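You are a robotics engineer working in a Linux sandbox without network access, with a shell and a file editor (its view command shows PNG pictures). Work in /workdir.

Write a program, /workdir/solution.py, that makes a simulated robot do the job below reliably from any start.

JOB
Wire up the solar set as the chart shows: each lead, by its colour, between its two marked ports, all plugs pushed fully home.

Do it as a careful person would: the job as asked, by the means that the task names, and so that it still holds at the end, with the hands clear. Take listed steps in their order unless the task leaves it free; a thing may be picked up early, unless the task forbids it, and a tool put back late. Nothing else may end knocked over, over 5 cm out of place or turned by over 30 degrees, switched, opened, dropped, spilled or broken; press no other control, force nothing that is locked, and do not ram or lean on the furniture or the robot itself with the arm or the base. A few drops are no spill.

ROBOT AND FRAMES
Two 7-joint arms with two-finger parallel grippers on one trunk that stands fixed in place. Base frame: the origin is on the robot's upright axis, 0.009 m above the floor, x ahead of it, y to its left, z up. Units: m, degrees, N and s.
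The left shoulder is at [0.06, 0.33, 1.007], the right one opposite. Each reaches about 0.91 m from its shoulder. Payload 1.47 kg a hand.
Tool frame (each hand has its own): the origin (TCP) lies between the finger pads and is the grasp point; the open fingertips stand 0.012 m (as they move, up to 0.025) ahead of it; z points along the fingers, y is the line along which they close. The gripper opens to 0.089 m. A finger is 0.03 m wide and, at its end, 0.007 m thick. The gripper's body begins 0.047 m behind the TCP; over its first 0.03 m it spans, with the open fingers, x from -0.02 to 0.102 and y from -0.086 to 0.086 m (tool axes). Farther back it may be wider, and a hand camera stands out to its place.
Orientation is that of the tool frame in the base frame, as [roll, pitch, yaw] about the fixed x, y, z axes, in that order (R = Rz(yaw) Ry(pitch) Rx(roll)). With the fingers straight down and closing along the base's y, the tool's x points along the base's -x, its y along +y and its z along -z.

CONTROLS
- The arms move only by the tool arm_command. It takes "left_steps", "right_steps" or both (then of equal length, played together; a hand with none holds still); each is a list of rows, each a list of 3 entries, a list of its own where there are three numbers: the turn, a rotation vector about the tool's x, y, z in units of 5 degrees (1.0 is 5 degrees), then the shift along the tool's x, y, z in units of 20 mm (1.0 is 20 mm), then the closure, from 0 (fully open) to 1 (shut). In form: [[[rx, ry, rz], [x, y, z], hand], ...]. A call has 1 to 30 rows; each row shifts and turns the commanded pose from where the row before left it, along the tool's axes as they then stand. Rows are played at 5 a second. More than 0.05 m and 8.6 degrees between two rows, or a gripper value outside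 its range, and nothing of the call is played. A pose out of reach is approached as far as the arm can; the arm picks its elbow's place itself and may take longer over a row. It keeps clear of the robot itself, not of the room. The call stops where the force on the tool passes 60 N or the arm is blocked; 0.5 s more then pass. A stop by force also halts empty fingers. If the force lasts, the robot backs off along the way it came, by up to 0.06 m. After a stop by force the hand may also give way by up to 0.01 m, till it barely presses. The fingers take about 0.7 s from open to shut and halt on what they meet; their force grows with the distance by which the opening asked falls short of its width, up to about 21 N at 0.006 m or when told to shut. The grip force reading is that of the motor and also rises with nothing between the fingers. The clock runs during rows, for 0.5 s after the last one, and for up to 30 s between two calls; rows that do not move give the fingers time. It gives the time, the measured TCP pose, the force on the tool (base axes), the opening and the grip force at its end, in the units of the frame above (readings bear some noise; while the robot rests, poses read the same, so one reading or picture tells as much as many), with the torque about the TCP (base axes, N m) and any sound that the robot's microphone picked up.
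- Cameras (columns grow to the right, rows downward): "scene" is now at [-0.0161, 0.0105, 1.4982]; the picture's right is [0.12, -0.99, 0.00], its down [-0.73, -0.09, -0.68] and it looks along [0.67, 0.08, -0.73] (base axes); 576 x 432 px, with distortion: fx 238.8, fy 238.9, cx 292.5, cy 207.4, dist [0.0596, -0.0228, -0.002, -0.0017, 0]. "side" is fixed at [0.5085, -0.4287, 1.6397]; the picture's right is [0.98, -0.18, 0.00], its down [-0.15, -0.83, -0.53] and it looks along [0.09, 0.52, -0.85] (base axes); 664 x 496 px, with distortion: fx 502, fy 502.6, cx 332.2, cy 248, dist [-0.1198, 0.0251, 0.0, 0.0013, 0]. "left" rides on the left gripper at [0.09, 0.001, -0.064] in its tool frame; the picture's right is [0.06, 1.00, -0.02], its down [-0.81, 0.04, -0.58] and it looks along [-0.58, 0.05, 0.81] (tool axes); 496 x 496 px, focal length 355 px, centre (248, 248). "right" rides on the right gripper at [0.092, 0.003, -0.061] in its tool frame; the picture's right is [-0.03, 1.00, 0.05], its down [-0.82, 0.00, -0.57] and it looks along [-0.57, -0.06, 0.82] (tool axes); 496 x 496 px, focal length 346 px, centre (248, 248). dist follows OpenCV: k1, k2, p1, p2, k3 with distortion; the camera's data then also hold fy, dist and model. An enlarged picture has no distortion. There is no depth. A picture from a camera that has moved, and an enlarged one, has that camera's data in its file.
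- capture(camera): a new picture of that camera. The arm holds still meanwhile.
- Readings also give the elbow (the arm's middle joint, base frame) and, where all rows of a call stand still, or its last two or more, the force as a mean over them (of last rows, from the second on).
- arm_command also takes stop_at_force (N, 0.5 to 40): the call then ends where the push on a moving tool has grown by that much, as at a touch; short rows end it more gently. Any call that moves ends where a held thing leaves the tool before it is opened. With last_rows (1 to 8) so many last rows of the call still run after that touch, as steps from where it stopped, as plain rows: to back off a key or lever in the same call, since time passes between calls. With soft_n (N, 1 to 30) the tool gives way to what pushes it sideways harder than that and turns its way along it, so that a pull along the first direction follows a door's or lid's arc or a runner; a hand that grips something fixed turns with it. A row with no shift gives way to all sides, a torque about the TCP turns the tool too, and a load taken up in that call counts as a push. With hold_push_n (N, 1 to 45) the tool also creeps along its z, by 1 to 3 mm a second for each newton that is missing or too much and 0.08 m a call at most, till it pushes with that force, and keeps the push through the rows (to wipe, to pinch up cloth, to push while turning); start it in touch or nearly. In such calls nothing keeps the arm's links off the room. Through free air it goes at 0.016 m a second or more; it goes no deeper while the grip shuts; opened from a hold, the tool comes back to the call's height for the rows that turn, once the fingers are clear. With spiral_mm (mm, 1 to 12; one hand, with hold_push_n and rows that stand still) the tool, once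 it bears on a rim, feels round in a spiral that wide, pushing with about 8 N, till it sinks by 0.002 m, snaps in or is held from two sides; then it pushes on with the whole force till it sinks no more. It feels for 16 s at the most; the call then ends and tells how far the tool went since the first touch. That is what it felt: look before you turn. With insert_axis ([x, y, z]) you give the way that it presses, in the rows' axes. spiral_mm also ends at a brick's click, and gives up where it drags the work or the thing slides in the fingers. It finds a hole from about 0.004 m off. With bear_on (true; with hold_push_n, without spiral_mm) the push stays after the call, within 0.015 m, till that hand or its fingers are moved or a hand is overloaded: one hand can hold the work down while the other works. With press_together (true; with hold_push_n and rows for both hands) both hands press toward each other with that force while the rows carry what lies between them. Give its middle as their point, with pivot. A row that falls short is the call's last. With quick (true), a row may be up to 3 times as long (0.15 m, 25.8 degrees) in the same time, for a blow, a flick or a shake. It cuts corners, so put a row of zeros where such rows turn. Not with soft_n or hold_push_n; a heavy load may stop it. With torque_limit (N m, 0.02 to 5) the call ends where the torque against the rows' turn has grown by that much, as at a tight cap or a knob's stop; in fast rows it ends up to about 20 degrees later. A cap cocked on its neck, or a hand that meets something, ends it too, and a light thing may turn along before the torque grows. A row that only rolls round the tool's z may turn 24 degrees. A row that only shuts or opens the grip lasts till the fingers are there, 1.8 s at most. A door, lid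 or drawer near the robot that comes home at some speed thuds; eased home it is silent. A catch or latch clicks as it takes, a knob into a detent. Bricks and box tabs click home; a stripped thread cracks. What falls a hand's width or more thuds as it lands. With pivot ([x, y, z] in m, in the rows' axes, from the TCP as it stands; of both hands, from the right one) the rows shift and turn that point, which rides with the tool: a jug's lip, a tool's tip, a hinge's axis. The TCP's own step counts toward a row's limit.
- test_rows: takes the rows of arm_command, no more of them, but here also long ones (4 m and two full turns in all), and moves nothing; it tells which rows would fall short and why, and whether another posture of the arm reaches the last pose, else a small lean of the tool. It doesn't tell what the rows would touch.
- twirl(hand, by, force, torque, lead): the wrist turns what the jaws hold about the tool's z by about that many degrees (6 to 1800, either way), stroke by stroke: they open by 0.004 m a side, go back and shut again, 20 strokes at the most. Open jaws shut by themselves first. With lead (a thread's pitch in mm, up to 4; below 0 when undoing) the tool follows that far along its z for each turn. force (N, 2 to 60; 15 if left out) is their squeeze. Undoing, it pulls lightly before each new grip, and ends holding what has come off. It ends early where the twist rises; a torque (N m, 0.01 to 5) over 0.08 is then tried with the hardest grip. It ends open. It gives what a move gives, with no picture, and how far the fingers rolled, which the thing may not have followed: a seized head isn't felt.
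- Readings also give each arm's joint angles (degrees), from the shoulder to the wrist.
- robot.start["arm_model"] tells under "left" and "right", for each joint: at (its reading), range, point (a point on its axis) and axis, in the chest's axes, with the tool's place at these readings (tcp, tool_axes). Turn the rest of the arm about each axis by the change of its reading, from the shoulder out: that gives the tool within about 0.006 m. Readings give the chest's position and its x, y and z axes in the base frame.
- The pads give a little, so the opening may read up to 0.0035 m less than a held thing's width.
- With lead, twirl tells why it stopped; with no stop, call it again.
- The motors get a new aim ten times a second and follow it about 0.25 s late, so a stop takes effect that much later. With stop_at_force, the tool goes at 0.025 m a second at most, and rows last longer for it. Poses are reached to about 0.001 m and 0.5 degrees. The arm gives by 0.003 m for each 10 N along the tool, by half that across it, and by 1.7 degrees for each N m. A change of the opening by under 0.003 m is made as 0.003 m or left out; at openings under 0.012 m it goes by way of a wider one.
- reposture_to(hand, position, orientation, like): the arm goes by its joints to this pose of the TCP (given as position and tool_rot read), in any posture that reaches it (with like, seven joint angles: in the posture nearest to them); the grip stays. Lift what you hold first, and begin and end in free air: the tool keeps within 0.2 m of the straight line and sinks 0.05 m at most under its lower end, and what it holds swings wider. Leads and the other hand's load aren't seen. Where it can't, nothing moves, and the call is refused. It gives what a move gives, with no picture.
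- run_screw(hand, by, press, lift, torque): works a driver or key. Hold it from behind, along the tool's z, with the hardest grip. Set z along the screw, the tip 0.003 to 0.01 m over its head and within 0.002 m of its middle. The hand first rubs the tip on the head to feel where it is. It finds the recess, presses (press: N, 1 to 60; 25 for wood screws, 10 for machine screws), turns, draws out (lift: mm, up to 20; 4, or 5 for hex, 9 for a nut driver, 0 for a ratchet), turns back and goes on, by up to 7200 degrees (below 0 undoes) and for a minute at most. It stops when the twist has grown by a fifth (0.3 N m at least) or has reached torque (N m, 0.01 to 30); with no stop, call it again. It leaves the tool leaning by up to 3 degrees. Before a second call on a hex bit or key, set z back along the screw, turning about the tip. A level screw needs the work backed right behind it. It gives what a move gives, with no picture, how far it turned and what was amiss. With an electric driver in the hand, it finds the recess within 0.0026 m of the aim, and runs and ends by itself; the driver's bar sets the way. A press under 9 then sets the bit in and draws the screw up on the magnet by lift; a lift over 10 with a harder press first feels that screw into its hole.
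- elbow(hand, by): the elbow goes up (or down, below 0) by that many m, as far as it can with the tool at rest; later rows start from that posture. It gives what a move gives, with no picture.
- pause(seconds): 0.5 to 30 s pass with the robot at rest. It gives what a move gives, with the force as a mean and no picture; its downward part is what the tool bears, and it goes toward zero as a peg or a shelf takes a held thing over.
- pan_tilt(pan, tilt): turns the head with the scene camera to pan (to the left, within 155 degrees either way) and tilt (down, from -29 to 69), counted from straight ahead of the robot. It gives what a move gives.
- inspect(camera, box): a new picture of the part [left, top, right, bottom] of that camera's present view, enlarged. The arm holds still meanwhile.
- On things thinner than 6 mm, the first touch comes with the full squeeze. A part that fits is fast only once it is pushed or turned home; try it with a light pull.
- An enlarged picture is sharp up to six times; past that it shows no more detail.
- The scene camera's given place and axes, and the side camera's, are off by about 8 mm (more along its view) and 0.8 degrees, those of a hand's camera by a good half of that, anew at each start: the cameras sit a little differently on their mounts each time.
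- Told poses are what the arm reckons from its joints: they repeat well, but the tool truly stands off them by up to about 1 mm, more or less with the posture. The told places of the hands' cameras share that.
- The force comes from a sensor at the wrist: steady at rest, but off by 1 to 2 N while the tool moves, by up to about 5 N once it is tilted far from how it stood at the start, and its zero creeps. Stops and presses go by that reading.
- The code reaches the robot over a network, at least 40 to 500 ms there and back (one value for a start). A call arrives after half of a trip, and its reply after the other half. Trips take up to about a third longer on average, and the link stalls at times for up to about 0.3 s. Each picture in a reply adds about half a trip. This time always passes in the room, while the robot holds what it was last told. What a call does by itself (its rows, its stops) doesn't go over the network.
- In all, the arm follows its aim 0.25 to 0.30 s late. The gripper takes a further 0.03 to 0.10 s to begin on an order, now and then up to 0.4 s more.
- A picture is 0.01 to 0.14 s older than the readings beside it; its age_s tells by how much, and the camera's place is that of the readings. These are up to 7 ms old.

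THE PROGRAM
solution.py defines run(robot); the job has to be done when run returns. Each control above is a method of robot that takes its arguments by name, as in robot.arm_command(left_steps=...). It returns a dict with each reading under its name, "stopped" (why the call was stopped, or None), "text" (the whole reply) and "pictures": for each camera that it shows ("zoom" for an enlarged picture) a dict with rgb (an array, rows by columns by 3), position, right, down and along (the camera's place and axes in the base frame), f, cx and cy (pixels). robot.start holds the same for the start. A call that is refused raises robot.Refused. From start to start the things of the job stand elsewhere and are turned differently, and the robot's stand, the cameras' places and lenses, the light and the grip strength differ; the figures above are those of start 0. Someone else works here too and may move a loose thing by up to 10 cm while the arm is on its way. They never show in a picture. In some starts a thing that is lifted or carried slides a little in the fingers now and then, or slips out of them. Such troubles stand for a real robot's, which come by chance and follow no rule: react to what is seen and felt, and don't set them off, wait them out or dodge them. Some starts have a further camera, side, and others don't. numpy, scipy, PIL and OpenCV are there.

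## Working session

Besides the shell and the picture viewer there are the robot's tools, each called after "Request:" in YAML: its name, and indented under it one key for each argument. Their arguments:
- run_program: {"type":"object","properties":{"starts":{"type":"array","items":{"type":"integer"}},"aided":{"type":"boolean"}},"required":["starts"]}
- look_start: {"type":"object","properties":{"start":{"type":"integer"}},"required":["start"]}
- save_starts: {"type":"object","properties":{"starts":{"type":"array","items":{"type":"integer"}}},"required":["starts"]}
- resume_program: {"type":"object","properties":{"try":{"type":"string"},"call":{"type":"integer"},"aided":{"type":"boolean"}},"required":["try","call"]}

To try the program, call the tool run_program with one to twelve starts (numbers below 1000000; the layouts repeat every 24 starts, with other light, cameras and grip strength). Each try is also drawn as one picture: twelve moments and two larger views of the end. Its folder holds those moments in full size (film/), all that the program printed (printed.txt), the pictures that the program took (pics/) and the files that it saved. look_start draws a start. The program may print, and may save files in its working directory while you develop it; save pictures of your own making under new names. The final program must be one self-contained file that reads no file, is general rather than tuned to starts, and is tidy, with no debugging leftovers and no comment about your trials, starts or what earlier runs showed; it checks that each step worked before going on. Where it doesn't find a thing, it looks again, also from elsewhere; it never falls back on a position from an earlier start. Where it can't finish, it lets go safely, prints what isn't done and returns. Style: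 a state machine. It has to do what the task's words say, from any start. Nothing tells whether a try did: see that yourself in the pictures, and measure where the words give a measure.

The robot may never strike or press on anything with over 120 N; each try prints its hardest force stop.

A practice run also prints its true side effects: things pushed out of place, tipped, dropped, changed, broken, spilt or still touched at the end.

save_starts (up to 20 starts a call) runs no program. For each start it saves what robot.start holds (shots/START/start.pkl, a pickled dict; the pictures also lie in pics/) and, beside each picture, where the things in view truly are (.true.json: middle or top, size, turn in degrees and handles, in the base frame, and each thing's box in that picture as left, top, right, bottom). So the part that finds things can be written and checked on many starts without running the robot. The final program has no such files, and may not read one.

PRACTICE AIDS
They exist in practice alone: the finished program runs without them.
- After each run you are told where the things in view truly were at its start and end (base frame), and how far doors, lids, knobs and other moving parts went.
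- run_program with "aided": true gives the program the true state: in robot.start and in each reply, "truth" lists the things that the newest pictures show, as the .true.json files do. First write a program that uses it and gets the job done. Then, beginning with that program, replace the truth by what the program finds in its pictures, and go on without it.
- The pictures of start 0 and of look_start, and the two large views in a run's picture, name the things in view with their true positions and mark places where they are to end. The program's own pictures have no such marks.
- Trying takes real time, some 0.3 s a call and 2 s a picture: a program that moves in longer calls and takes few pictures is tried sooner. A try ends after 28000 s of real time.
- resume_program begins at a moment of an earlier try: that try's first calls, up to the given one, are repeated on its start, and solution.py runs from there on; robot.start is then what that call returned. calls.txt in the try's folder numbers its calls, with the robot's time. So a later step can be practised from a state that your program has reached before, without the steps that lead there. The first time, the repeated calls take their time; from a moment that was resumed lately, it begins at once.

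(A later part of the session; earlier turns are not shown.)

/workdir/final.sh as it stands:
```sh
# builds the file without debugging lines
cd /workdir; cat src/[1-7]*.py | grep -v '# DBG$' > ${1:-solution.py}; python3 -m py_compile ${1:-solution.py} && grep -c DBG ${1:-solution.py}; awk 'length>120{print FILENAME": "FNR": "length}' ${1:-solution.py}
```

View /tmp/m.png

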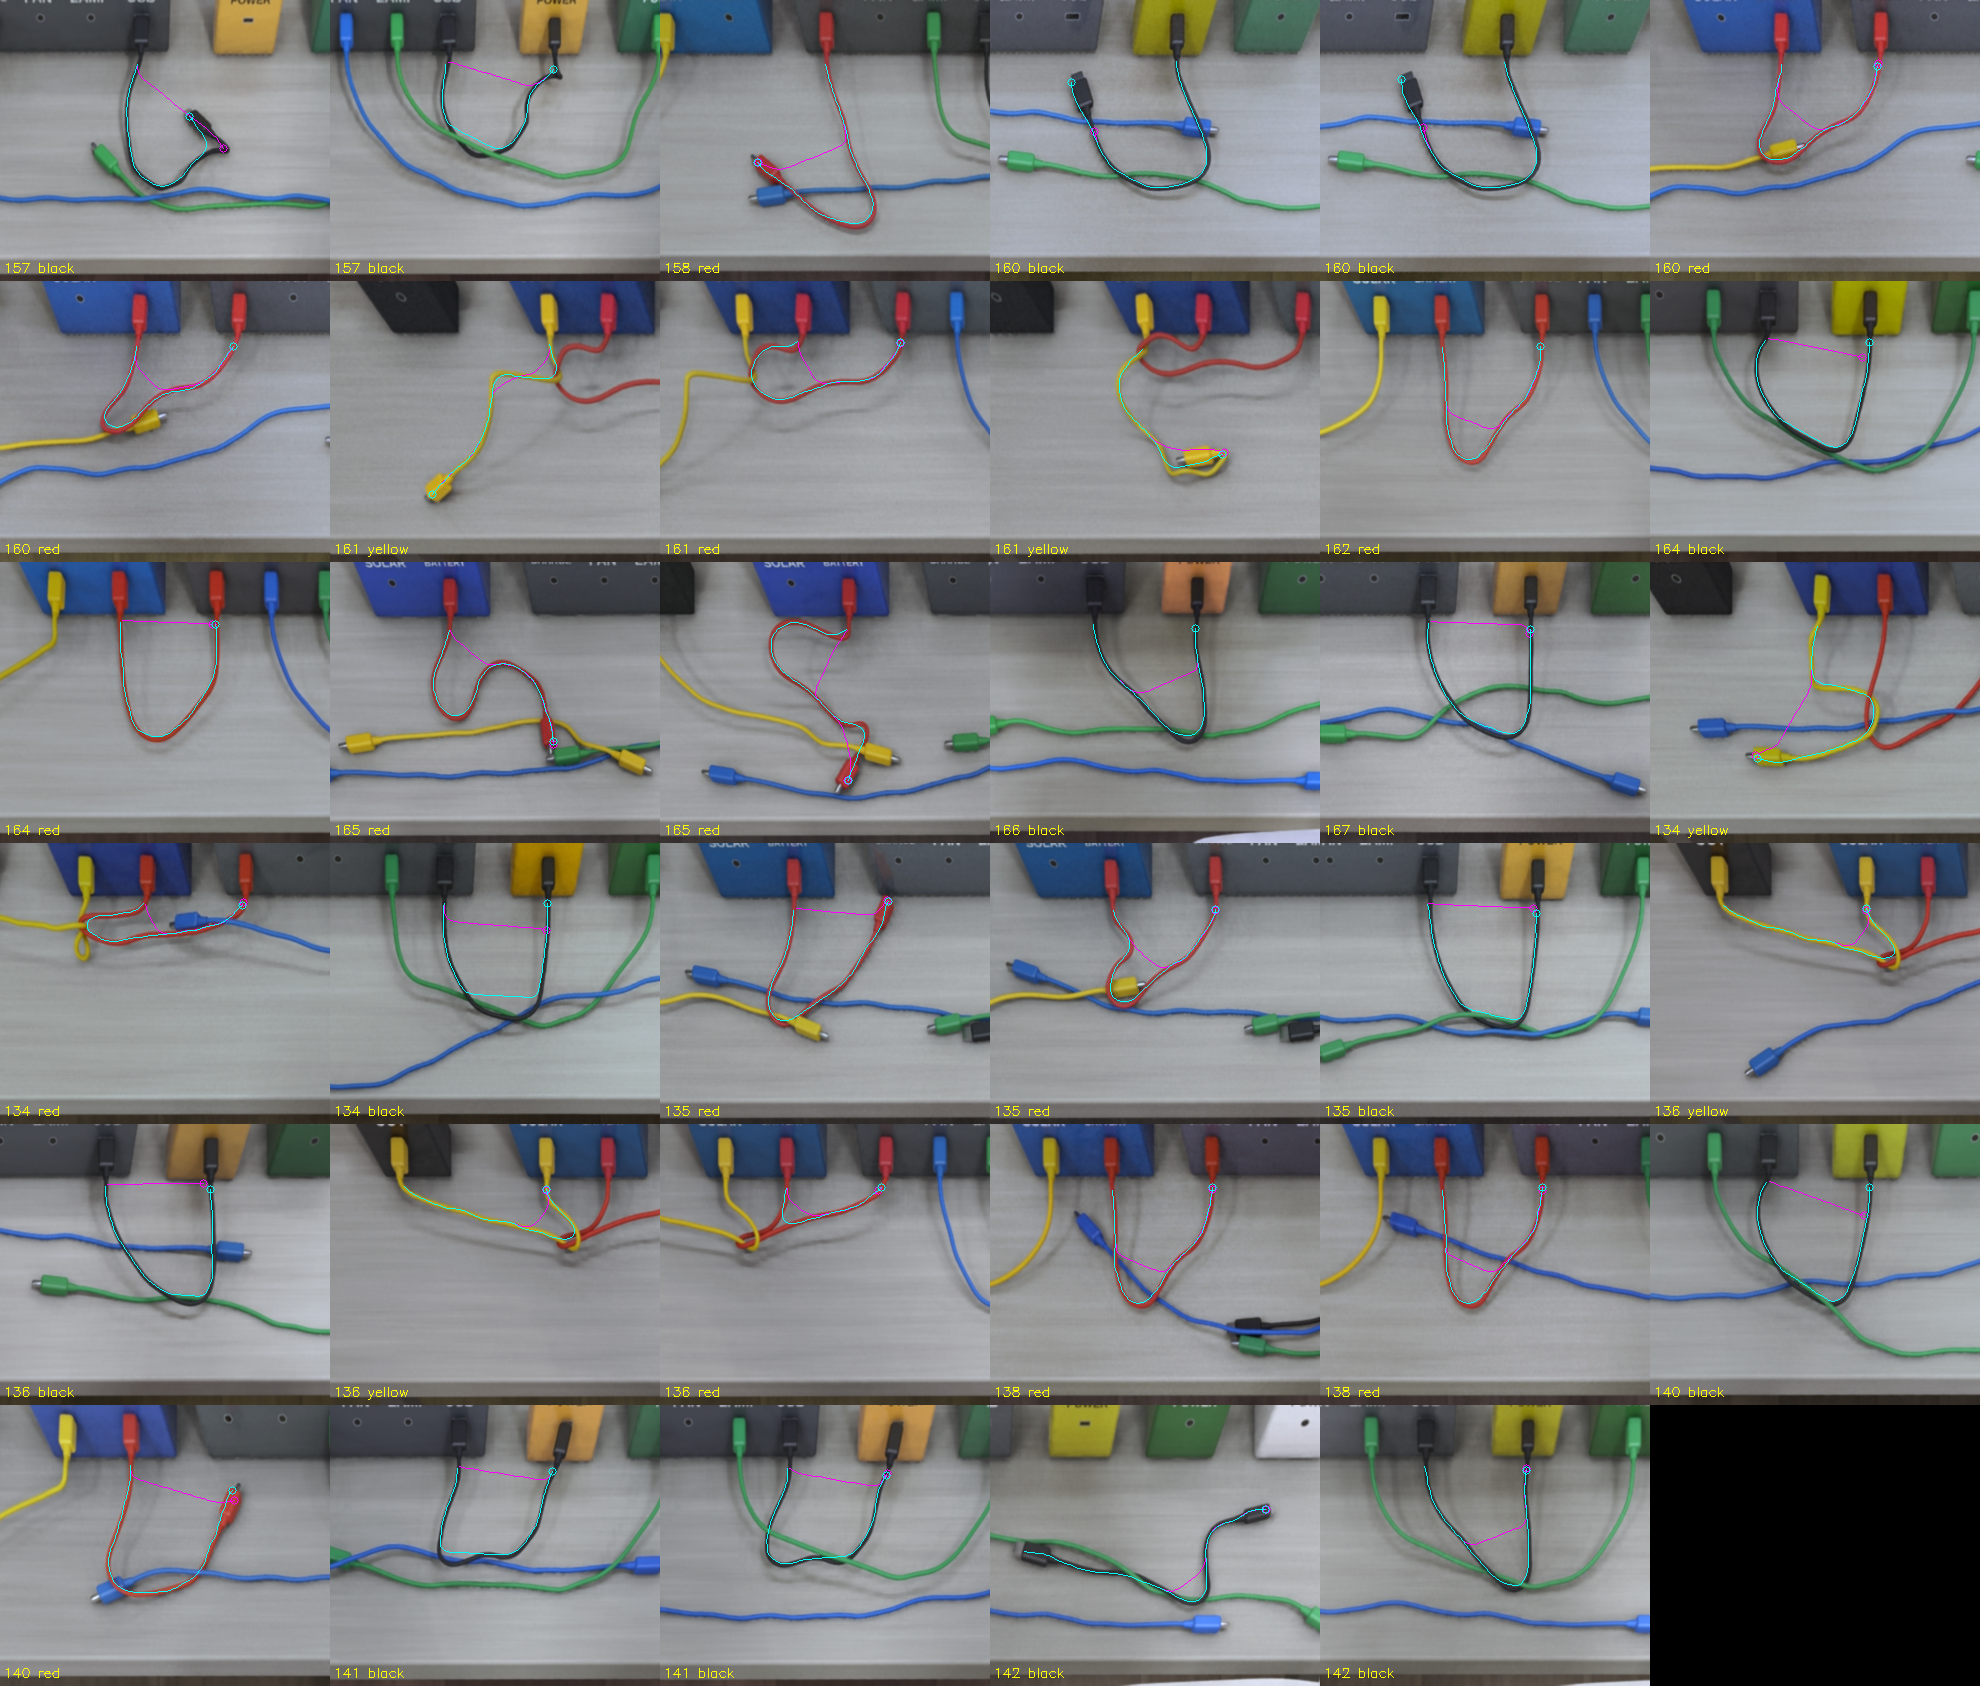

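```bash
cd /workdir && rm -rf src_071 && cp -r src src_071 && sh final.sh; python3 exp/unused.py solution.py; cp solution.py final_071.py; diff final_068.py solution.py; python3 -c "import solution; print(solution.run)"
```

```text
0
undefined []
1033c1033,1034
<         ways, steps = csgraph.dijkstra(gaps * (1 + gaps / 0.04), directed=False, return_predecessors=True)
---
>         links = (gaps < 0.014) | (csgraph.minimum_spanning_tree(gaps).toarray() > 0)    # no short cut across a bight
>         ways, steps = csgraph.dijkstra(links * gaps * (1 + gaps / 0.04), directed=False, return_predecessors=True)
<function run at 0x7f824a6f0e00>
```

Request:
run_program:
  starts: [180,181,182,183,184,185,186,187,188,189,190,191]

```text
start 180: the program ran to its end; ended at 1981 s after 1448 calls; force stops 0; side effects: none; picture: runs/071_start180/film.png
truly, at the start (base frame, m): yellow lead middle [0.623, 0.073, 0.743]; yellow plug middle [0.644, 0.213, 0.745], turned 4.0 degrees; yellow plug middle [0.612, -0.07, 0.745], turned 179.0 degrees; red lead middle [0.661, 0.075, 0.743]; red plug middle [0.709, 0.212, 0.745], turned -16.0 degrees; red plug middle [0.626, -0.067, 0.745], turned 172.0 degrees; blue lead middle [0.597, -0.11, 0.742]; blue plug middle [0.566, 0.174, 0.745], turned 4.0 degrees; blue plug middle [0.613, -0.395, 0.745], turned -177.0 degrees; green lead middle [0.588, -0.359, 0.742]; green plug middle [0.599, -0.16, 0.745], turned -6.0 degrees; green plug middle [0.527, -0.544, 0.745], turned 140.0 degrees; black lead middle [0.632, -0.399, 0.742]; black plug middle [0.655, -0.251, 0.744], turned -9.0 degrees; black plug middle [0.609, -0.548, 0.744], turned 171.0 degrees
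truly, at the end (base frame, m): yellow lead middle [0.658, 0.148, 0.77]; yellow plug middle [0.738, 0.2, 0.779], turned -98.0 degrees; yellow plug middle [0.717, 0.062, 0.779], turned -99.0 degrees; red lead middle [0.626, -0.026, 0.768]; red plug middle [0.708, 0.003, 0.779], turned -99.0 degrees; red plug middle [0.695, -0.09, 0.778], turned -98.0 degrees; blue lead middle [0.56, -0.339, 0.755]; blue plug middle [0.688, -0.14, 0.779], turned -98.0 degrees; blue plug middle [0.627, -0.546, 0.779], turned -98.0 degrees; green lead middle [0.578, -0.3, 0.759]; green plug middle [0.68, -0.191, 0.779], turned -98.0 degrees; green plug middle [0.643, -0.437, 0.779], turned -99.0 degrees; black lead middle [0.584, -0.282, 0.769]; black plug middle [0.672, -0.241, 0.779], turned -98.0 degrees; black plug middle [0.654, -0.338, 0.781], turned -98.0 degrees

start 181: the program ran to its end; ended at 1921 s after 1306 calls; force stops 0; side effects: none; picture: runs/071_start181/film.png
truly, at the start (base frame, m): yellow lead middle [0.661, 0.238, 0.734]; yellow plug middle [0.739, 0.349, 0.737], turned -60.0 degrees; yellow plug middle [0.633, 0.102, 0.736], turned 180.0 degrees; red lead middle [0.68, 0.134, 0.734]; red plug middle [0.718, 0.269, 0.736], turned -28.0 degrees; red plug middle [0.7, -0.006, 0.736], turned -158.0 degrees; blue lead middle [0.586, -0.072, 0.735]; blue plug middle [0.588, 0.21, 0.736], turned 1.0 degrees; blue plug middle [0.527, -0.344, 0.736], turned 156.0 degrees; green lead middle [0.589, -0.17, 0.734]; green plug middle [0.62, 0.022, 0.737], turned -29.0 degrees; green plug middle [0.581, -0.363, 0.736], turned 172.0 degrees; black lead middle [0.644, -0.254, 0.733]; black plug middle [0.693, -0.115, 0.735], turned -22.0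 degrees; black plug middle [0.619, -0.395, 0.735], turned 178.0 degrees
truly, at the end (base frame, m): yellow lead middle [0.672, 0.293, 0.755]; yellow plug middle [0.748, 0.357, 0.768], turned -97.0 degrees; yellow plug middle [0.729, 0.216, 0.768], turned -97.0 degrees; red lead middle [0.643, 0.114, 0.754]; red plug middle [0.722, 0.161, 0.768], turned -97.0 degrees; red plug middle [0.712, 0.062, 0.768], turned -98.0 degrees; blue lead middle [0.581, -0.177, 0.745]; blue plug middle [0.707, 0.014, 0.768], turned -97.0 degrees; blue plug middle [0.657, -0.392, 0.768], turned -97.0 degrees; green lead middle [0.605, -0.158, 0.75]; green plug middle [0.701, -0.034, 0.768], turned -96.0 degrees; green plug middle [0.671, -0.283, 0.768], turned -97.0 degrees; black lead middle [0.61, -0.13, 0.759]; black plug middle [0.696, -0.082, 0.768], turned -98.0 degrees; black plug middle [0.68, -0.184, 0.768], turned -96.0 degrees

start 182: the program ran to its end; ended at 1818 s after 1194 calls; force stops 0; side effects: none; picture: runs/071_start182/film.png
truly, at the start (base frame, m): yellow lead middle [0.512, 0.448, 0.741]; yellow plug middle [0.432, 0.571, 0.744], turned 30.0 degrees; yellow plug middle [0.581, 0.323, 0.744], turned -171.0 degrees; red lead middle [0.595, 0.422, 0.741]; red plug middle [0.567, 0.565, 0.744], turned 11.0 degrees; red plug middle [0.622, 0.279, 0.744], turned -170.0 degrees; blue lead middle [0.618, 0.195, 0.741]; blue plug middle [0.596, 0.48, 0.745], turned 3.0 degrees; blue plug middle [0.642, -0.089, 0.744], turned -175.0 degrees; green lead middle [0.634, 0.001, 0.743]; green plug middle [0.598, 0.178, 0.745], turned 47.0 degrees; green plug middle [0.591, -0.189, 0.744], turned 171.0 degrees; black lead middle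 [0.667, 0.06, 0.741]; black plug middle [0.639, 0.207, 0.743], turned 13.0 degrees; black plug middle [0.709, -0.081, 0.742], turned -159.0 degrees
truly, at the end (base frame, m): yellow lead middle [0.582, 0.476, 0.778]; yellow plug middle [0.62, 0.568, 0.778], turned -80.0 degrees; yellow plug middle [0.64, 0.429, 0.777], turned -81.0 degrees; red lead middle [0.591, 0.347, 0.773]; red plug middle [0.65, 0.371, 0.777], turned -82.0 degrees; red plug middle [0.664, 0.279, 0.777], turned -82.0 degrees; blue lead middle [0.601, 0.011, 0.754]; blue plug middle [0.672, 0.228, 0.778], turned -81.0 degrees; blue plug middle [0.734, -0.178, 0.777], turned -83.0 degrees; green lead middle [0.617, 0.045, 0.757]; green plug middle [0.68, 0.177, 0.778], turned -81.0 degrees; green plug middle [0.717, -0.069, 0.777], turned -82.0 degrees; black lead middle [0.617, 0.061, 0.768]; black plug middle [0.687, 0.127, 0.777], turned -81.0 degrees; black plug middle [0.701, 0.029, 0.777], turned -81.0 degrees

start 183: the program ran to its end; ended at 1494 s after 1235 calls; force stops 0; side effects: none; picture: runs/071_start183/film.png
truly, at the start (base frame, m): yellow lead middle [0.465, 0.473, 0.736]; yellow plug middle [0.509, 0.581, 0.738], turned -30.0 degrees; yellow plug middle [0.503, 0.347, 0.738], turned -156.0 degrees; red lead middle [0.591, 0.498, 0.737]; red plug middle [0.513, 0.616, 0.738], turned 40.0 degrees; red plug middle [0.634, 0.366, 0.738], turned -170.0 degrees; blue lead middle [0.599, 0.264, 0.735]; blue plug middle [0.609, 0.549, 0.738], turned -4.0 degrees; blue plug middle [0.571, -0.013, 0.738], turned 147.0 degrees; green lead middle [0.611, 0.045, 0.736]; green plug middle [0.595, 0.244, 0.738], turned 10.0 degrees; green plug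 middle [0.617, -0.155, 0.738], turned -179.0 degrees; black lead middle [0.696, 0.031, 0.735]; black plug middle [0.638, 0.161, 0.737], turned 30.0 degrees; black plug middle [0.674, -0.106, 0.737], turned 147.0 degrees
truly, at the end (base frame, m): yellow lead middle [0.549, 0.52, 0.76]; yellow plug middle [0.605, 0.594, 0.77], turned -78.0 degrees; yellow plug middle [0.631, 0.455, 0.77], turned -79.0 degrees; red lead middle [0.578, 0.342, 0.761]; red plug middle [0.643, 0.4, 0.769], turned -78.0 degrees; red plug middle [0.665, 0.303, 0.77], turned -78.0 degrees; blue lead middle [0.622, 0.041, 0.748]; blue plug middle [0.675, 0.256, 0.77], turned -78.0 degrees; blue plug middle [0.756, -0.145, 0.77], turned -78.0 degrees; green lead middle [0.628, 0.067, 0.751]; green plug middle [0.685, 0.208, 0.769], turned -78.0 degrees; green plug middle [0.734, -0.038, 0.77], turned -78.0 degrees; black lead middle [0.626, 0.088, 0.76]; black plug middle [0.694, 0.161, 0.769], turned -79.0 degrees; black plug middle [0.708, 0.059, 0.772], turned -77.0 degrees

start 184: the program ran to its end; ended at 1803 s after 1243 calls; force stops 0; side effects: none; picture: runs/071_start184/film.png
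truly, at the start (base frame, m): yellow lead middle [0.684, 0.126, 0.741]; yellow plug middle [0.699, 0.27, 0.744], turned -6.0 degrees; yellow plug middle [0.669, -0.019, 0.744], turned 174.0 degrees; red lead middle [0.586, 0.076, 0.743]; red plug middle [0.655, 0.19, 0.744], turned -46.0 degrees; red plug middle [0.575, -0.061, 0.744], turned -174.0 degrees; blue lead middle [0.614, -0.011, 0.741]; blue plug middle [0.556, 0.263, 0.744], turned 25.0 degrees; blue plug middle [0.592, -0.286, 0.744], turned 160.0 degrees; green lead middle [0.529, -0.308, 0.741]; green plug middle [0.575, -0.113, 0.744], turned -13.0 degrees; green plug middle [0.483, -0.503, 0.744], turned 167.0 degrees; black lead middle [0.636, -0.261, 0.741]; black plug middle [0.657, -0.113, 0.742], turned -11.0 degrees; black plug middle [0.615, -0.404, 0.743], turned 148.0 degrees
truly, at the end (base frame, m): yellow lead middle [0.633, 0.213, 0.769]; yellow plug middle [0.713, 0.273, 0.777], turned -96.0 degrees; yellow plug middle [0.698, 0.134, 0.777], turned -96.0 degrees; red lead middle [0.613, 0.045, 0.769]; red plug middle [0.692, 0.075, 0.777], turned -96.0 degrees; red plug middle [0.684, -0.019, 0.777], turned -96.0 degrees; blue lead middle [0.556, -0.259, 0.753]; blue plug middle [0.679, -0.07, 0.777], turned -95.0 degrees; blue plug middle [0.637, -0.477, 0.777], turned -98.0 degrees; green lead middle [0.575, -0.236, 0.76]; green plug middle [0.674, -0.12, 0.777], turned -96.0 degrees; green plug middle [0.648, -0.368, 0.777], turned -96.0 degrees; black lead middle [0.583, -0.221, 0.763]; black plug middle [0.668, -0.17, 0.777], turned -96.0 degrees; black plug middle [0.652, -0.268, 0.78], turned -96.0 degrees

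start 185: the program ran to its end; ended at 1529 s after 1017 calls; force stops 0; side effects: none; picture: runs/071_start185/film.png
truly, at the start (base frame, m): yellow lead middle [0.565, 0.35, 0.744]; yellow plug middle [0.621, 0.481, 0.747], turned -30.0 degrees; yellow plug middle [0.559, 0.209, 0.747], turned -164.0 degrees; red lead middle [0.62, 0.3, 0.744]; red plug middle [0.677, 0.433, 0.747], turned -28.0 degrees; red plug middle [0.582, 0.16, 0.747], turned 167.0 degrees; blue lead middle [0.664, -0.05, 0.744]; blue plug middle [0.656, 0.229, 0.747], turned 4.0 degrees; blue plug middle [0.574, -0.286, 0.747], turned 121.0 degrees; green lead middle [0.641, -0.168, 0.743]; green plug middle [0.566, 0.009, 0.747], turned 36.0 degrees; green plug middle [0.681, -0.362, 0.747], turned -168.0 degrees; black lead middle [0.651, -0.087, 0.745]; black plug middle [0.711, 0.046, 0.745], turned -13.0 degrees; black plug middle [0.585, -0.215, 0.746], turned -176.0 degrees
truly, at the end (base frame, m): yellow lead middle [0.664, 0.355, 0.777]; yellow plug middle [0.73, 0.444, 0.78], turned -92.0 degrees; yellow plug middle [0.722, 0.304, 0.779], turned -92.0 degrees; red lead middle [0.655, 0.232, 0.773]; red plug middle [0.719, 0.246, 0.78], turned -93.0 degrees; red plug middle [0.714, 0.151, 0.78], turned -93.0 degrees; blue lead middle [0.606, -0.093, 0.758]; blue plug middle [0.712, 0.1, 0.78], turned -93.0 degrees; blue plug middle [0.689, -0.309, 0.78], turned -93.0 degrees; green lead middle [0.617, -0.075, 0.76]; green plug middle [0.709, 0.05, 0.779], turned -92.0 degrees; green plug middle [0.695, -0.199, 0.779], turned -94.0 degrees; black lead middle [0.62, -0.042, 0.77]; black plug middle [0.706, 0.0, 0.78], turned -93.0 degrees; black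 plug middle [0.693, -0.099, 0.784], turned -92.0 degrees

start 186: the program ran to its end; ended at 1983 s after 1426 calls; force stops 0; side effects: none; picture: runs/071_start186/film.png
truly, at the start (base frame, m): yellow lead middle [0.608, -0.202, 0.751]; yellow plug middle [0.715, -0.104, 0.753], turned -47.0 degrees; yellow plug middle [0.49, -0.283, 0.753], turned 116.0 degrees; red lead middle [0.63, -0.258, 0.751]; red plug middle [0.737, -0.198, 0.753], turned -19.0 degrees; red plug middle [0.502, -0.311, 0.753], turned 125.0 degrees; blue lead middle [0.462, -0.492, 0.75]; blue plug middle [0.659, -0.285, 0.753], turned -44.0 degrees; blue plug middle [0.263, -0.697, 0.753], turned 136.0 degrees; green lead middle [0.277, -0.493, 0.75]; green plug middle [0.4, -0.361, 0.753], turned -89.0 degrees; green plug middle [0.14, -0.62, 0.753], turned 102.0 degrees; black lead middle [0.4, -0.522, 0.75]; black plug middle [0.496, -0.41, 0.752], turned -28.0 degrees; black plug middle [0.287, -0.617, 0.752], turned 131.0 degrees
truly, at the end (base frame, m): yellow lead middle [0.656, -0.205, 0.777]; yellow plug middle [0.754, -0.207, 0.786], turned -133.0 degrees; yellow plug middle [0.656, -0.309, 0.786], turned -134.0 degrees; red lead middle [0.536, -0.328, 0.773]; red plug middle [0.616, -0.352, 0.786], turned -132.0 degrees; red plug middle [0.552, -0.422, 0.786], turned -133.0 degrees; blue lead middle [0.302, -0.546, 0.765]; blue plug middle [0.517, -0.459, 0.786], turned 47.0 degrees; blue plug middle [0.236, -0.757, 0.786], turned 47.0 degrees; green lead middle [0.332, -0.531, 0.77]; green plug middle [0.483, -0.495, 0.786], turned -133.0 degrees; green plug middle [0.312, -0.677, 0.786], turned -133.0 degrees; black lead middle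 [0.353, -0.521, 0.769]; black plug middle [0.448, -0.532, 0.786], turned -133.0 degrees; black plug middle [0.379, -0.604, 0.785], turned -133.0 degrees

start 187: the program ran to its end; ended at 1237 s after 928 calls; force stops 0; side effects: none; picture: runs/071_start187/film.png
truly, at the start (base frame, m): yellow lead middle [0.268, 0.559, 0.749]; yellow plug middle [0.173, 0.665, 0.751], turned 52.0 degrees; yellow plug middle [0.32, 0.428, 0.751], turned -167.0 degrees; red lead middle [0.428, 0.522, 0.749]; red plug middle [0.32, 0.609, 0.751], turned 67.0 degrees; red plug middle [0.545, 0.44, 0.751], turned -132.0 degrees; blue lead middle [0.494, 0.254, 0.748]; blue plug middle [0.323, 0.48, 0.751], turned 28.0 degrees; blue plug middle [0.673, 0.033, 0.751], turned -135.0 degrees; green lead middle [0.656, 0.181, 0.748]; green plug middle [0.514, 0.322, 0.751], turned 45.0 degrees; green plug middle [0.798, 0.039, 0.751], turned -135.0 degrees; black lead middle [0.65, 0.197, 0.751]; black plug middle [0.58, 0.323, 0.75], turned 18.0 degrees; black plug middle [0.767, 0.136, 0.75], turned -92.0 degrees
truly, at the end (base frame, m): yellow lead middle [0.315, 0.588, 0.776]; yellow plug middle [0.325, 0.688, 0.784], turned -48.0 degrees; yellow plug middle [0.417, 0.581, 0.784], turned -49.0 degrees; red lead middle [0.427, 0.457, 0.772]; red plug middle [0.456, 0.538, 0.784], turned -48.0 degrees; red plug middle [0.521, 0.467, 0.784], turned -49.0 degrees; blue lead middle [0.611, 0.21, 0.761]; blue plug middle [0.554, 0.429, 0.784], turned -48.0 degrees; blue plug middle [0.826, 0.123, 0.784], turned -49.0 degrees; green lead middle [0.608, 0.242, 0.765]; green plug middle [0.587, 0.392, 0.784], turned -48.0 degrees; green plug middle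 [0.753, 0.205, 0.784], turned -49.0 degrees; black lead middle [0.598, 0.261, 0.775]; black plug middle [0.62, 0.355, 0.784], turned -49.0 degrees; black plug middle [0.685, 0.278, 0.783], turned -47.0 degrees

start 188: the program ran to its end; ended at 1066 s after 942 calls; force stops 0; side effects: none; picture: runs/071_start188/film.png
truly, at the start (base frame, m): yellow lead middle [0.578, 0.389, 0.747]; yellow plug middle [0.588, 0.533, 0.75], turned -2.0 degrees; yellow plug middle [0.566, 0.256, 0.75], turned -170.0 degrees; red lead middle [0.613, 0.425, 0.744]; red plug middle [0.623, 0.567, 0.747], turned 3.0 degrees; red plug middle [0.644, 0.286, 0.747], turned -159.0 degrees; blue lead middle [0.62, 0.062, 0.744]; blue plug middle [0.607, 0.344, 0.747], turned 7.0 degrees; blue plug middle [0.703, -0.206, 0.747], turned -150.0 degrees; green lead middle [0.574, -0.016, 0.744]; green plug middle [0.572, 0.183, 0.747], turned -19.0 degrees; green plug middle [0.573, -0.217, 0.747], turned 172.0 degrees; black lead middle [0.679, 0.006, 0.745]; black plug middle [0.625, 0.139, 0.746], turned 55.0 degrees; black plug middle [0.721, -0.137, 0.746], turned -166.0 degrees
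truly, at the end (base frame, m): yellow lead middle [0.62, 0.465, 0.767]; yellow plug middle [0.683, 0.539, 0.781], turned -85.0 degrees; yellow plug middle [0.694, 0.4, 0.781], turned -85.0 degrees; red lead middle [0.627, 0.303, 0.765]; red plug middle [0.699, 0.341, 0.781], turned -85.0 degrees; red plug middle [0.706, 0.248, 0.78], turned 10.0 degrees; blue lead middle [0.625, -0.014, 0.756]; blue plug middle [0.71, 0.197, 0.781], turned -85.0 degrees; blue plug middle [0.742, -0.213, 0.781], turned -86.0 degrees; green lead middle [0.64, 0.007, 0.763]; green plug middle [0.714, 0.145, 0.781], turned -85.0 degrees; green plug middle [0.734, -0.103, 0.781], turned -86.0 degrees; black lead middle [0.641, 0.042, 0.777]; black plug middle [0.718, 0.093, 0.781], turned -85.0 degrees; black plug middle [0.722, -0.004, 0.783], turned -86.0 degrees

start 189: the program ran to its end; ended at 1355 s after 1115 calls; force stops 0; side effects: none; picture: runs/071_start189/film.png
truly, at the start (base frame, m): yellow lead middle [0.701, 0.134, 0.746]; yellow plug middle [0.702, 0.275, 0.748], turned 2.0 degrees; yellow plug middle [0.653, 0.009, 0.749], turned 150.0 degrees; red lead middle [0.698, 0.208, 0.748]; red plug middle [0.691, 0.345, 0.748], turned 35.0 degrees; red plug middle [0.641, 0.078, 0.748], turned 141.0 degrees; blue lead middle [0.587, 0.057, 0.746]; blue plug middle [0.566, 0.341, 0.748], turned 4.0 degrees; blue plug middle [0.627, -0.225, 0.748], turned -166.0 degrees; green lead middle [0.586, -0.091, 0.746]; green plug middle [0.593, 0.107, 0.749], turned 5.0 degrees; green plug middle [0.58, -0.288, 0.748], turned -174.0 degrees; black lead middle [0.66, -0.227, 0.745]; black plug middle [0.638, -0.082, 0.747], turned 28.0 degrees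; black plug middle [0.665, -0.372, 0.747], turned 157.0 degrees
truly, at the end (base frame, m): yellow lead middle [0.643, 0.313, 0.77]; yellow plug middle [0.717, 0.377, 0.78], turned -93.0 degrees; yellow plug middle [0.708, 0.235, 0.78], turned -93.0 degrees; red lead middle [0.628, 0.139, 0.768]; red plug middle [0.705, 0.179, 0.78], turned -93.0 degrees; red plug middle [0.702, 0.08, 0.779], turned -93.0 degrees; blue lead middle [0.595, -0.175, 0.757]; blue plug middle [0.7, 0.031, 0.779], turned -93.0 degrees; blue plug middle [0.679, -0.378, 0.78], turned -93.0 degrees; green lead middle [0.608, -0.139, 0.761]; green plug middle [0.698, -0.017, 0.78], turned -92.0 degrees; green plug middle [0.685, -0.268, 0.78], turned -93.0 degrees; black lead middle [0.613, -0.11, 0.771]; black plug middle [0.695, -0.066, 0.78], turned -93.0 degrees; black plug middle [0.684, -0.168, 0.783], turned -91.0 degrees

start 190: the program ran to its end; ended at 1538 s after 998 calls; force stops 0; side effects: none; picture: runs/071_start190/film.png
truly, at the start (base frame, m): yellow lead middle [0.619, -0.182, 0.736]; yellow plug middle [0.727, -0.102, 0.739], turned -35.0 degrees; yellow plug middle [0.543, -0.297, 0.739], turned 159.0 degrees; red lead middle [0.643, -0.232, 0.736]; red plug middle [0.756, -0.184, 0.74], turned -69.0 degrees; red plug middle [0.575, -0.348, 0.739], turned 159.0 degrees; blue lead middle [0.422, -0.339, 0.736]; blue plug middle [0.596, -0.112, 0.739], turned -38.0 degrees; blue plug middle [0.235, -0.555, 0.739], turned 140.0 degrees; green lead middle [0.363, -0.551, 0.737]; green plug middle [0.462, -0.384, 0.739], turned -3.0 degrees; green plug middle [0.219, -0.688, 0.739], turned 114.0 degrees; black lead middle [0.378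, -0.573, 0.736]; black plug middle [0.435, -0.443, 0.737], turned -25.0 degrees; black plug middle [0.329, -0.69, 0.737], turned 125.0 degrees
truly, at the end (base frame, m): yellow lead middle [0.679, -0.136, 0.762]; yellow plug middle [0.777, -0.13, 0.773], turned -128.0 degrees; yellow plug middle [0.689, -0.239, 0.773], turned -129.0 degrees; red lead middle [0.574, -0.262, 0.767]; red plug middle [0.652, -0.285, 0.773], turned -129.0 degrees; red plug middle [0.594, -0.358, 0.772], turned -129.0 degrees; blue lead middle [0.353, -0.493, 0.748]; blue plug middle [0.561, -0.398, 0.772], turned -129.0 degrees; blue plug middle [0.304, -0.718, 0.773], turned -130.0 degrees; green lead middle [0.385, -0.485, 0.752]; green plug middle [0.529, -0.439, 0.773], turned -128.0 degrees; green plug middle [0.373, -0.632, 0.773], turned -129.0 degrees; black lead middle [0.398, -0.482, 0.758]; black plug middle [0.496, -0.479, 0.773], turned -129.0 degrees; black plug middle [0.436, -0.555, 0.771], turned -130.0 degrees

start 191: the program ran to its end; ended at 1620 s after 1081 calls; force stops 0; side effects: none; picture: runs/071_start191/film.png
truly, at the start (base frame, m): yellow lead middle [0.689, 0.185, 0.737]; yellow plug middle [0.774, 0.304, 0.74], turned -33.0 degrees; yellow plug middle [0.593, 0.077, 0.74], turned 137.0 degrees; red lead middle [0.653, 0.103, 0.737]; red plug middle [0.731, 0.226, 0.74], turned -32.0 degrees; red plug middle [0.575, -0.021, 0.74], turned 148.0 degrees; blue lead middle [0.585, -0.143, 0.737]; blue plug middle [0.701, 0.092, 0.74], turned 25.0 degrees; blue plug middle [0.436, -0.362, 0.74], turned -176.0 degrees; green lead middle [0.55, -0.268, 0.738]; green plug middle [0.568, -0.073, 0.74], turned -12.0 degrees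; green plug middle [0.525, -0.466, 0.74], turned 175.0 degrees; black lead middle [0.601, -0.307, 0.737]; black plug middle [0.64, -0.162, 0.739], turned -21.0 degrees; black plug middle [0.554, -0.449, 0.739], turned 157.0 degrees
truly, at the end (base frame, m): yellow lead middle [0.676, 0.179, 0.788]; yellow plug middle [0.759, 0.241, 0.774], turned -102.0 degrees; yellow plug middle [0.726, 0.105, 0.774], turned -103.0 degrees; red lead middle [0.629, 0.029, 0.764]; red plug middle [0.712, 0.047, 0.773], turned -104.0 degrees; red plug middle [0.691, -0.043, 0.773], turned -104.0 degrees; blue lead middle [0.536, -0.259, 0.748]; blue plug middle [0.679, -0.093, 0.773], turned -103.0 degrees; blue plug middle [0.582, -0.492, 0.773], turned -104.0 degrees; green lead middle [0.559, -0.247, 0.757]; green plug middle [0.667, -0.143, 0.773], turned -104.0 degrees; green plug middle [0.608, -0.386, 0.773], turned -104.0 degrees; black lead middle [0.564, -0.228, 0.763]; black plug middle [0.654, -0.192, 0.773], turned -105.0 degrees; black plug middle [0.63, -0.288, 0.773], turned -103.0 degrees
```

```bash
cd /workdir && cmp solution.py final_071.py && echo same; cat runs/071_*/printed.txt | head; python3 - <<'E'
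import glob,os,cv2,numpy as np
num=lambda p:int(os.path.basename(p).split('_')[0])
ims=[]
for r in sorted(glob.glob('runs/071_*')):
    z=sorted(glob.glob(r+'/pics/*_zoom.png'),key=num); s=max(map(num,glob.glob(r+'/pics/*_scene.png')))
    im=np.hstack([cv2.resize(cv2.imread(f),(250,188),interpolation=cv2.INTER_AREA) for f in [f for f in z if num(f)>s][:4]])
    cv2.putText(im,r[-3:],(4,180),0,0.6,(0,255,255),2); ims.append(im)
cv2.imwrite('/tmp/m.png',np.vstack([np.hstack(ims[i:i+2]) for i in range(0,12,2)]))
E
```

```text
same
```

View /tmp/m.png

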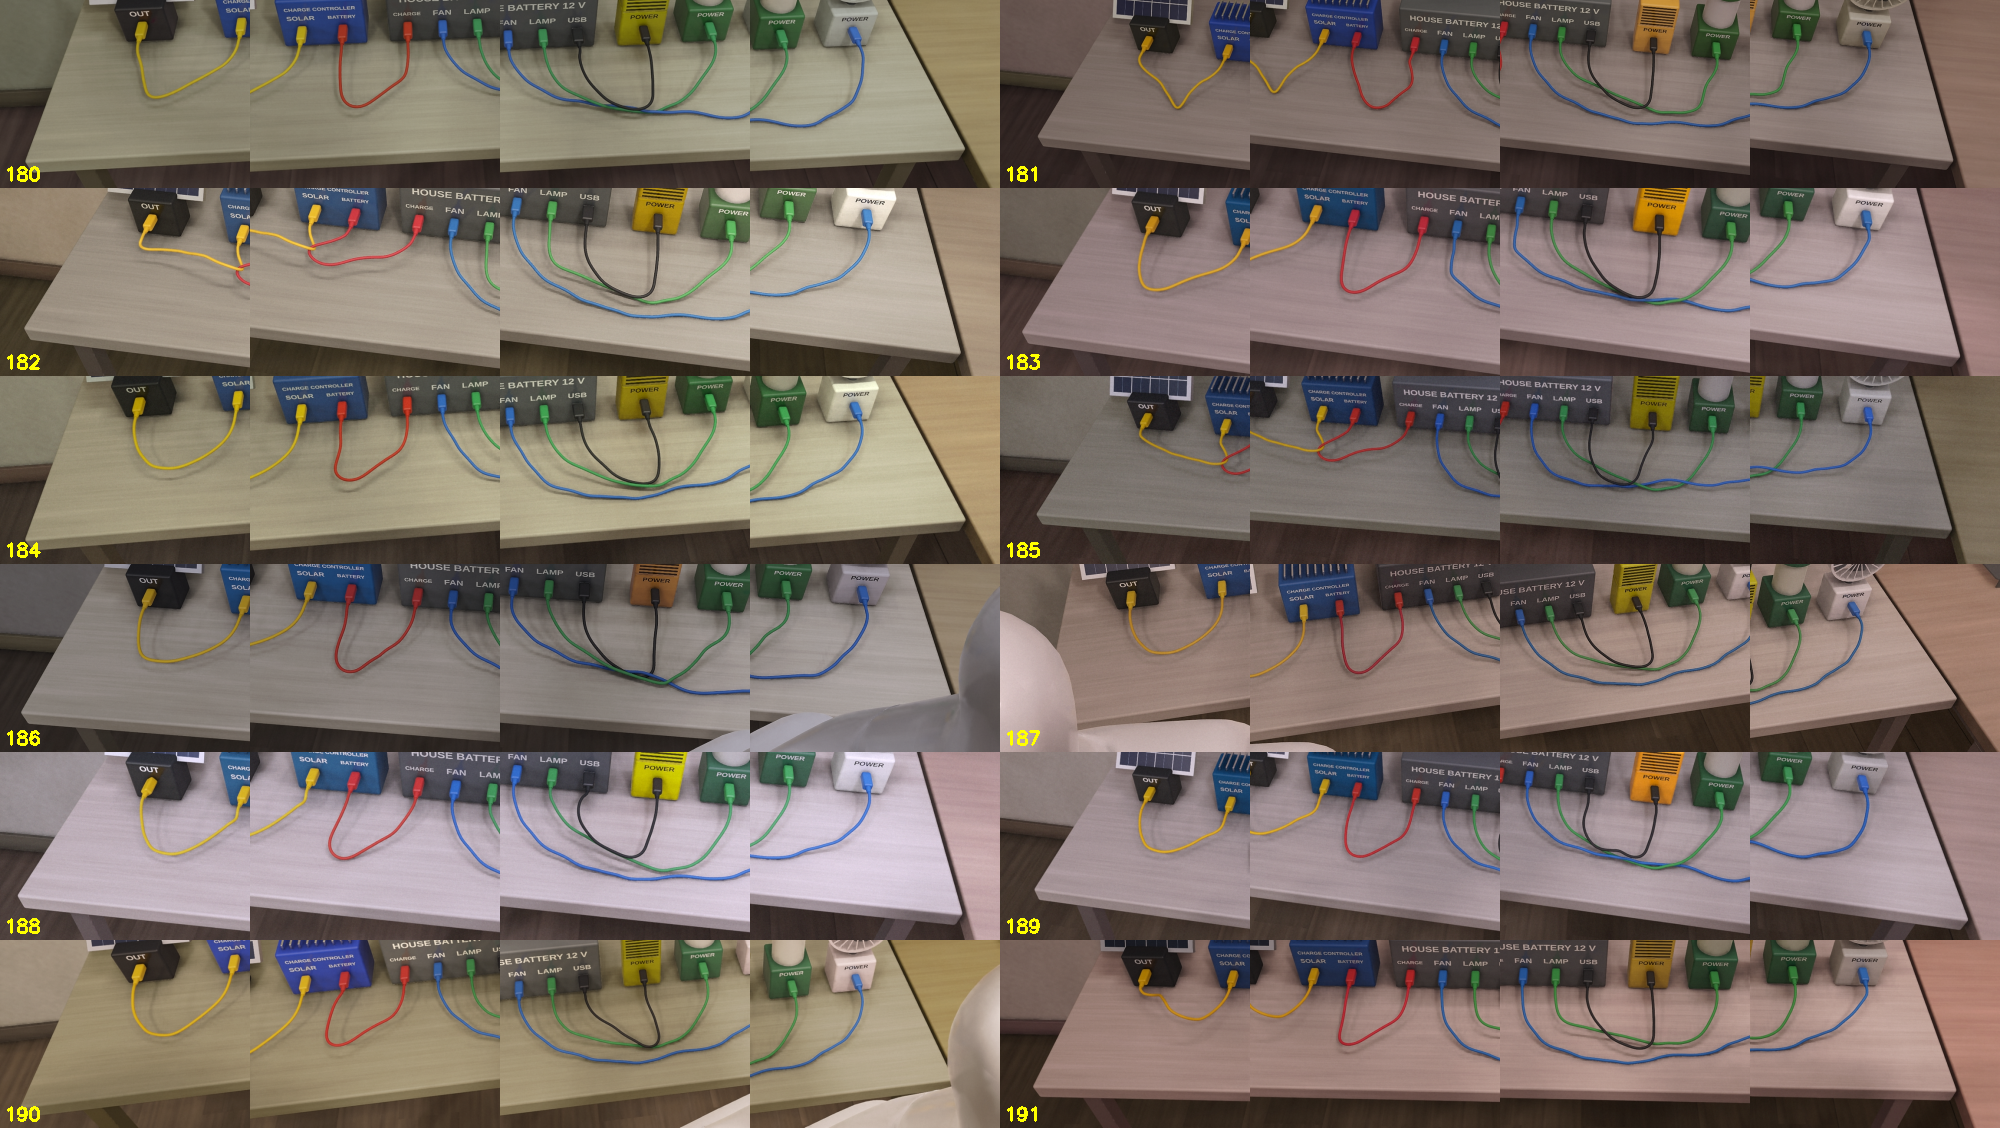

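View /workdir/runs/071_start191/film.png

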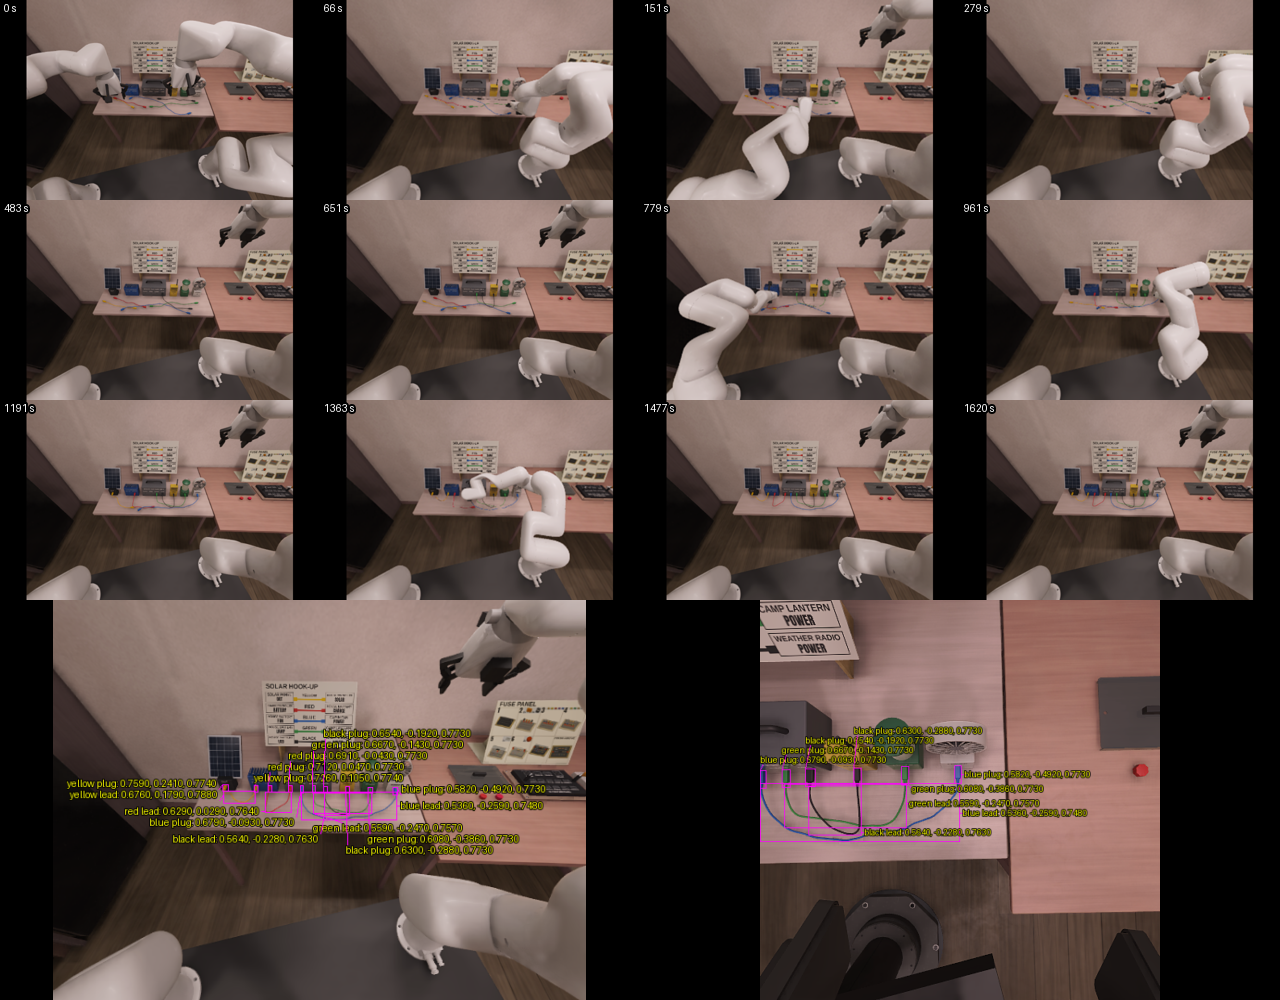

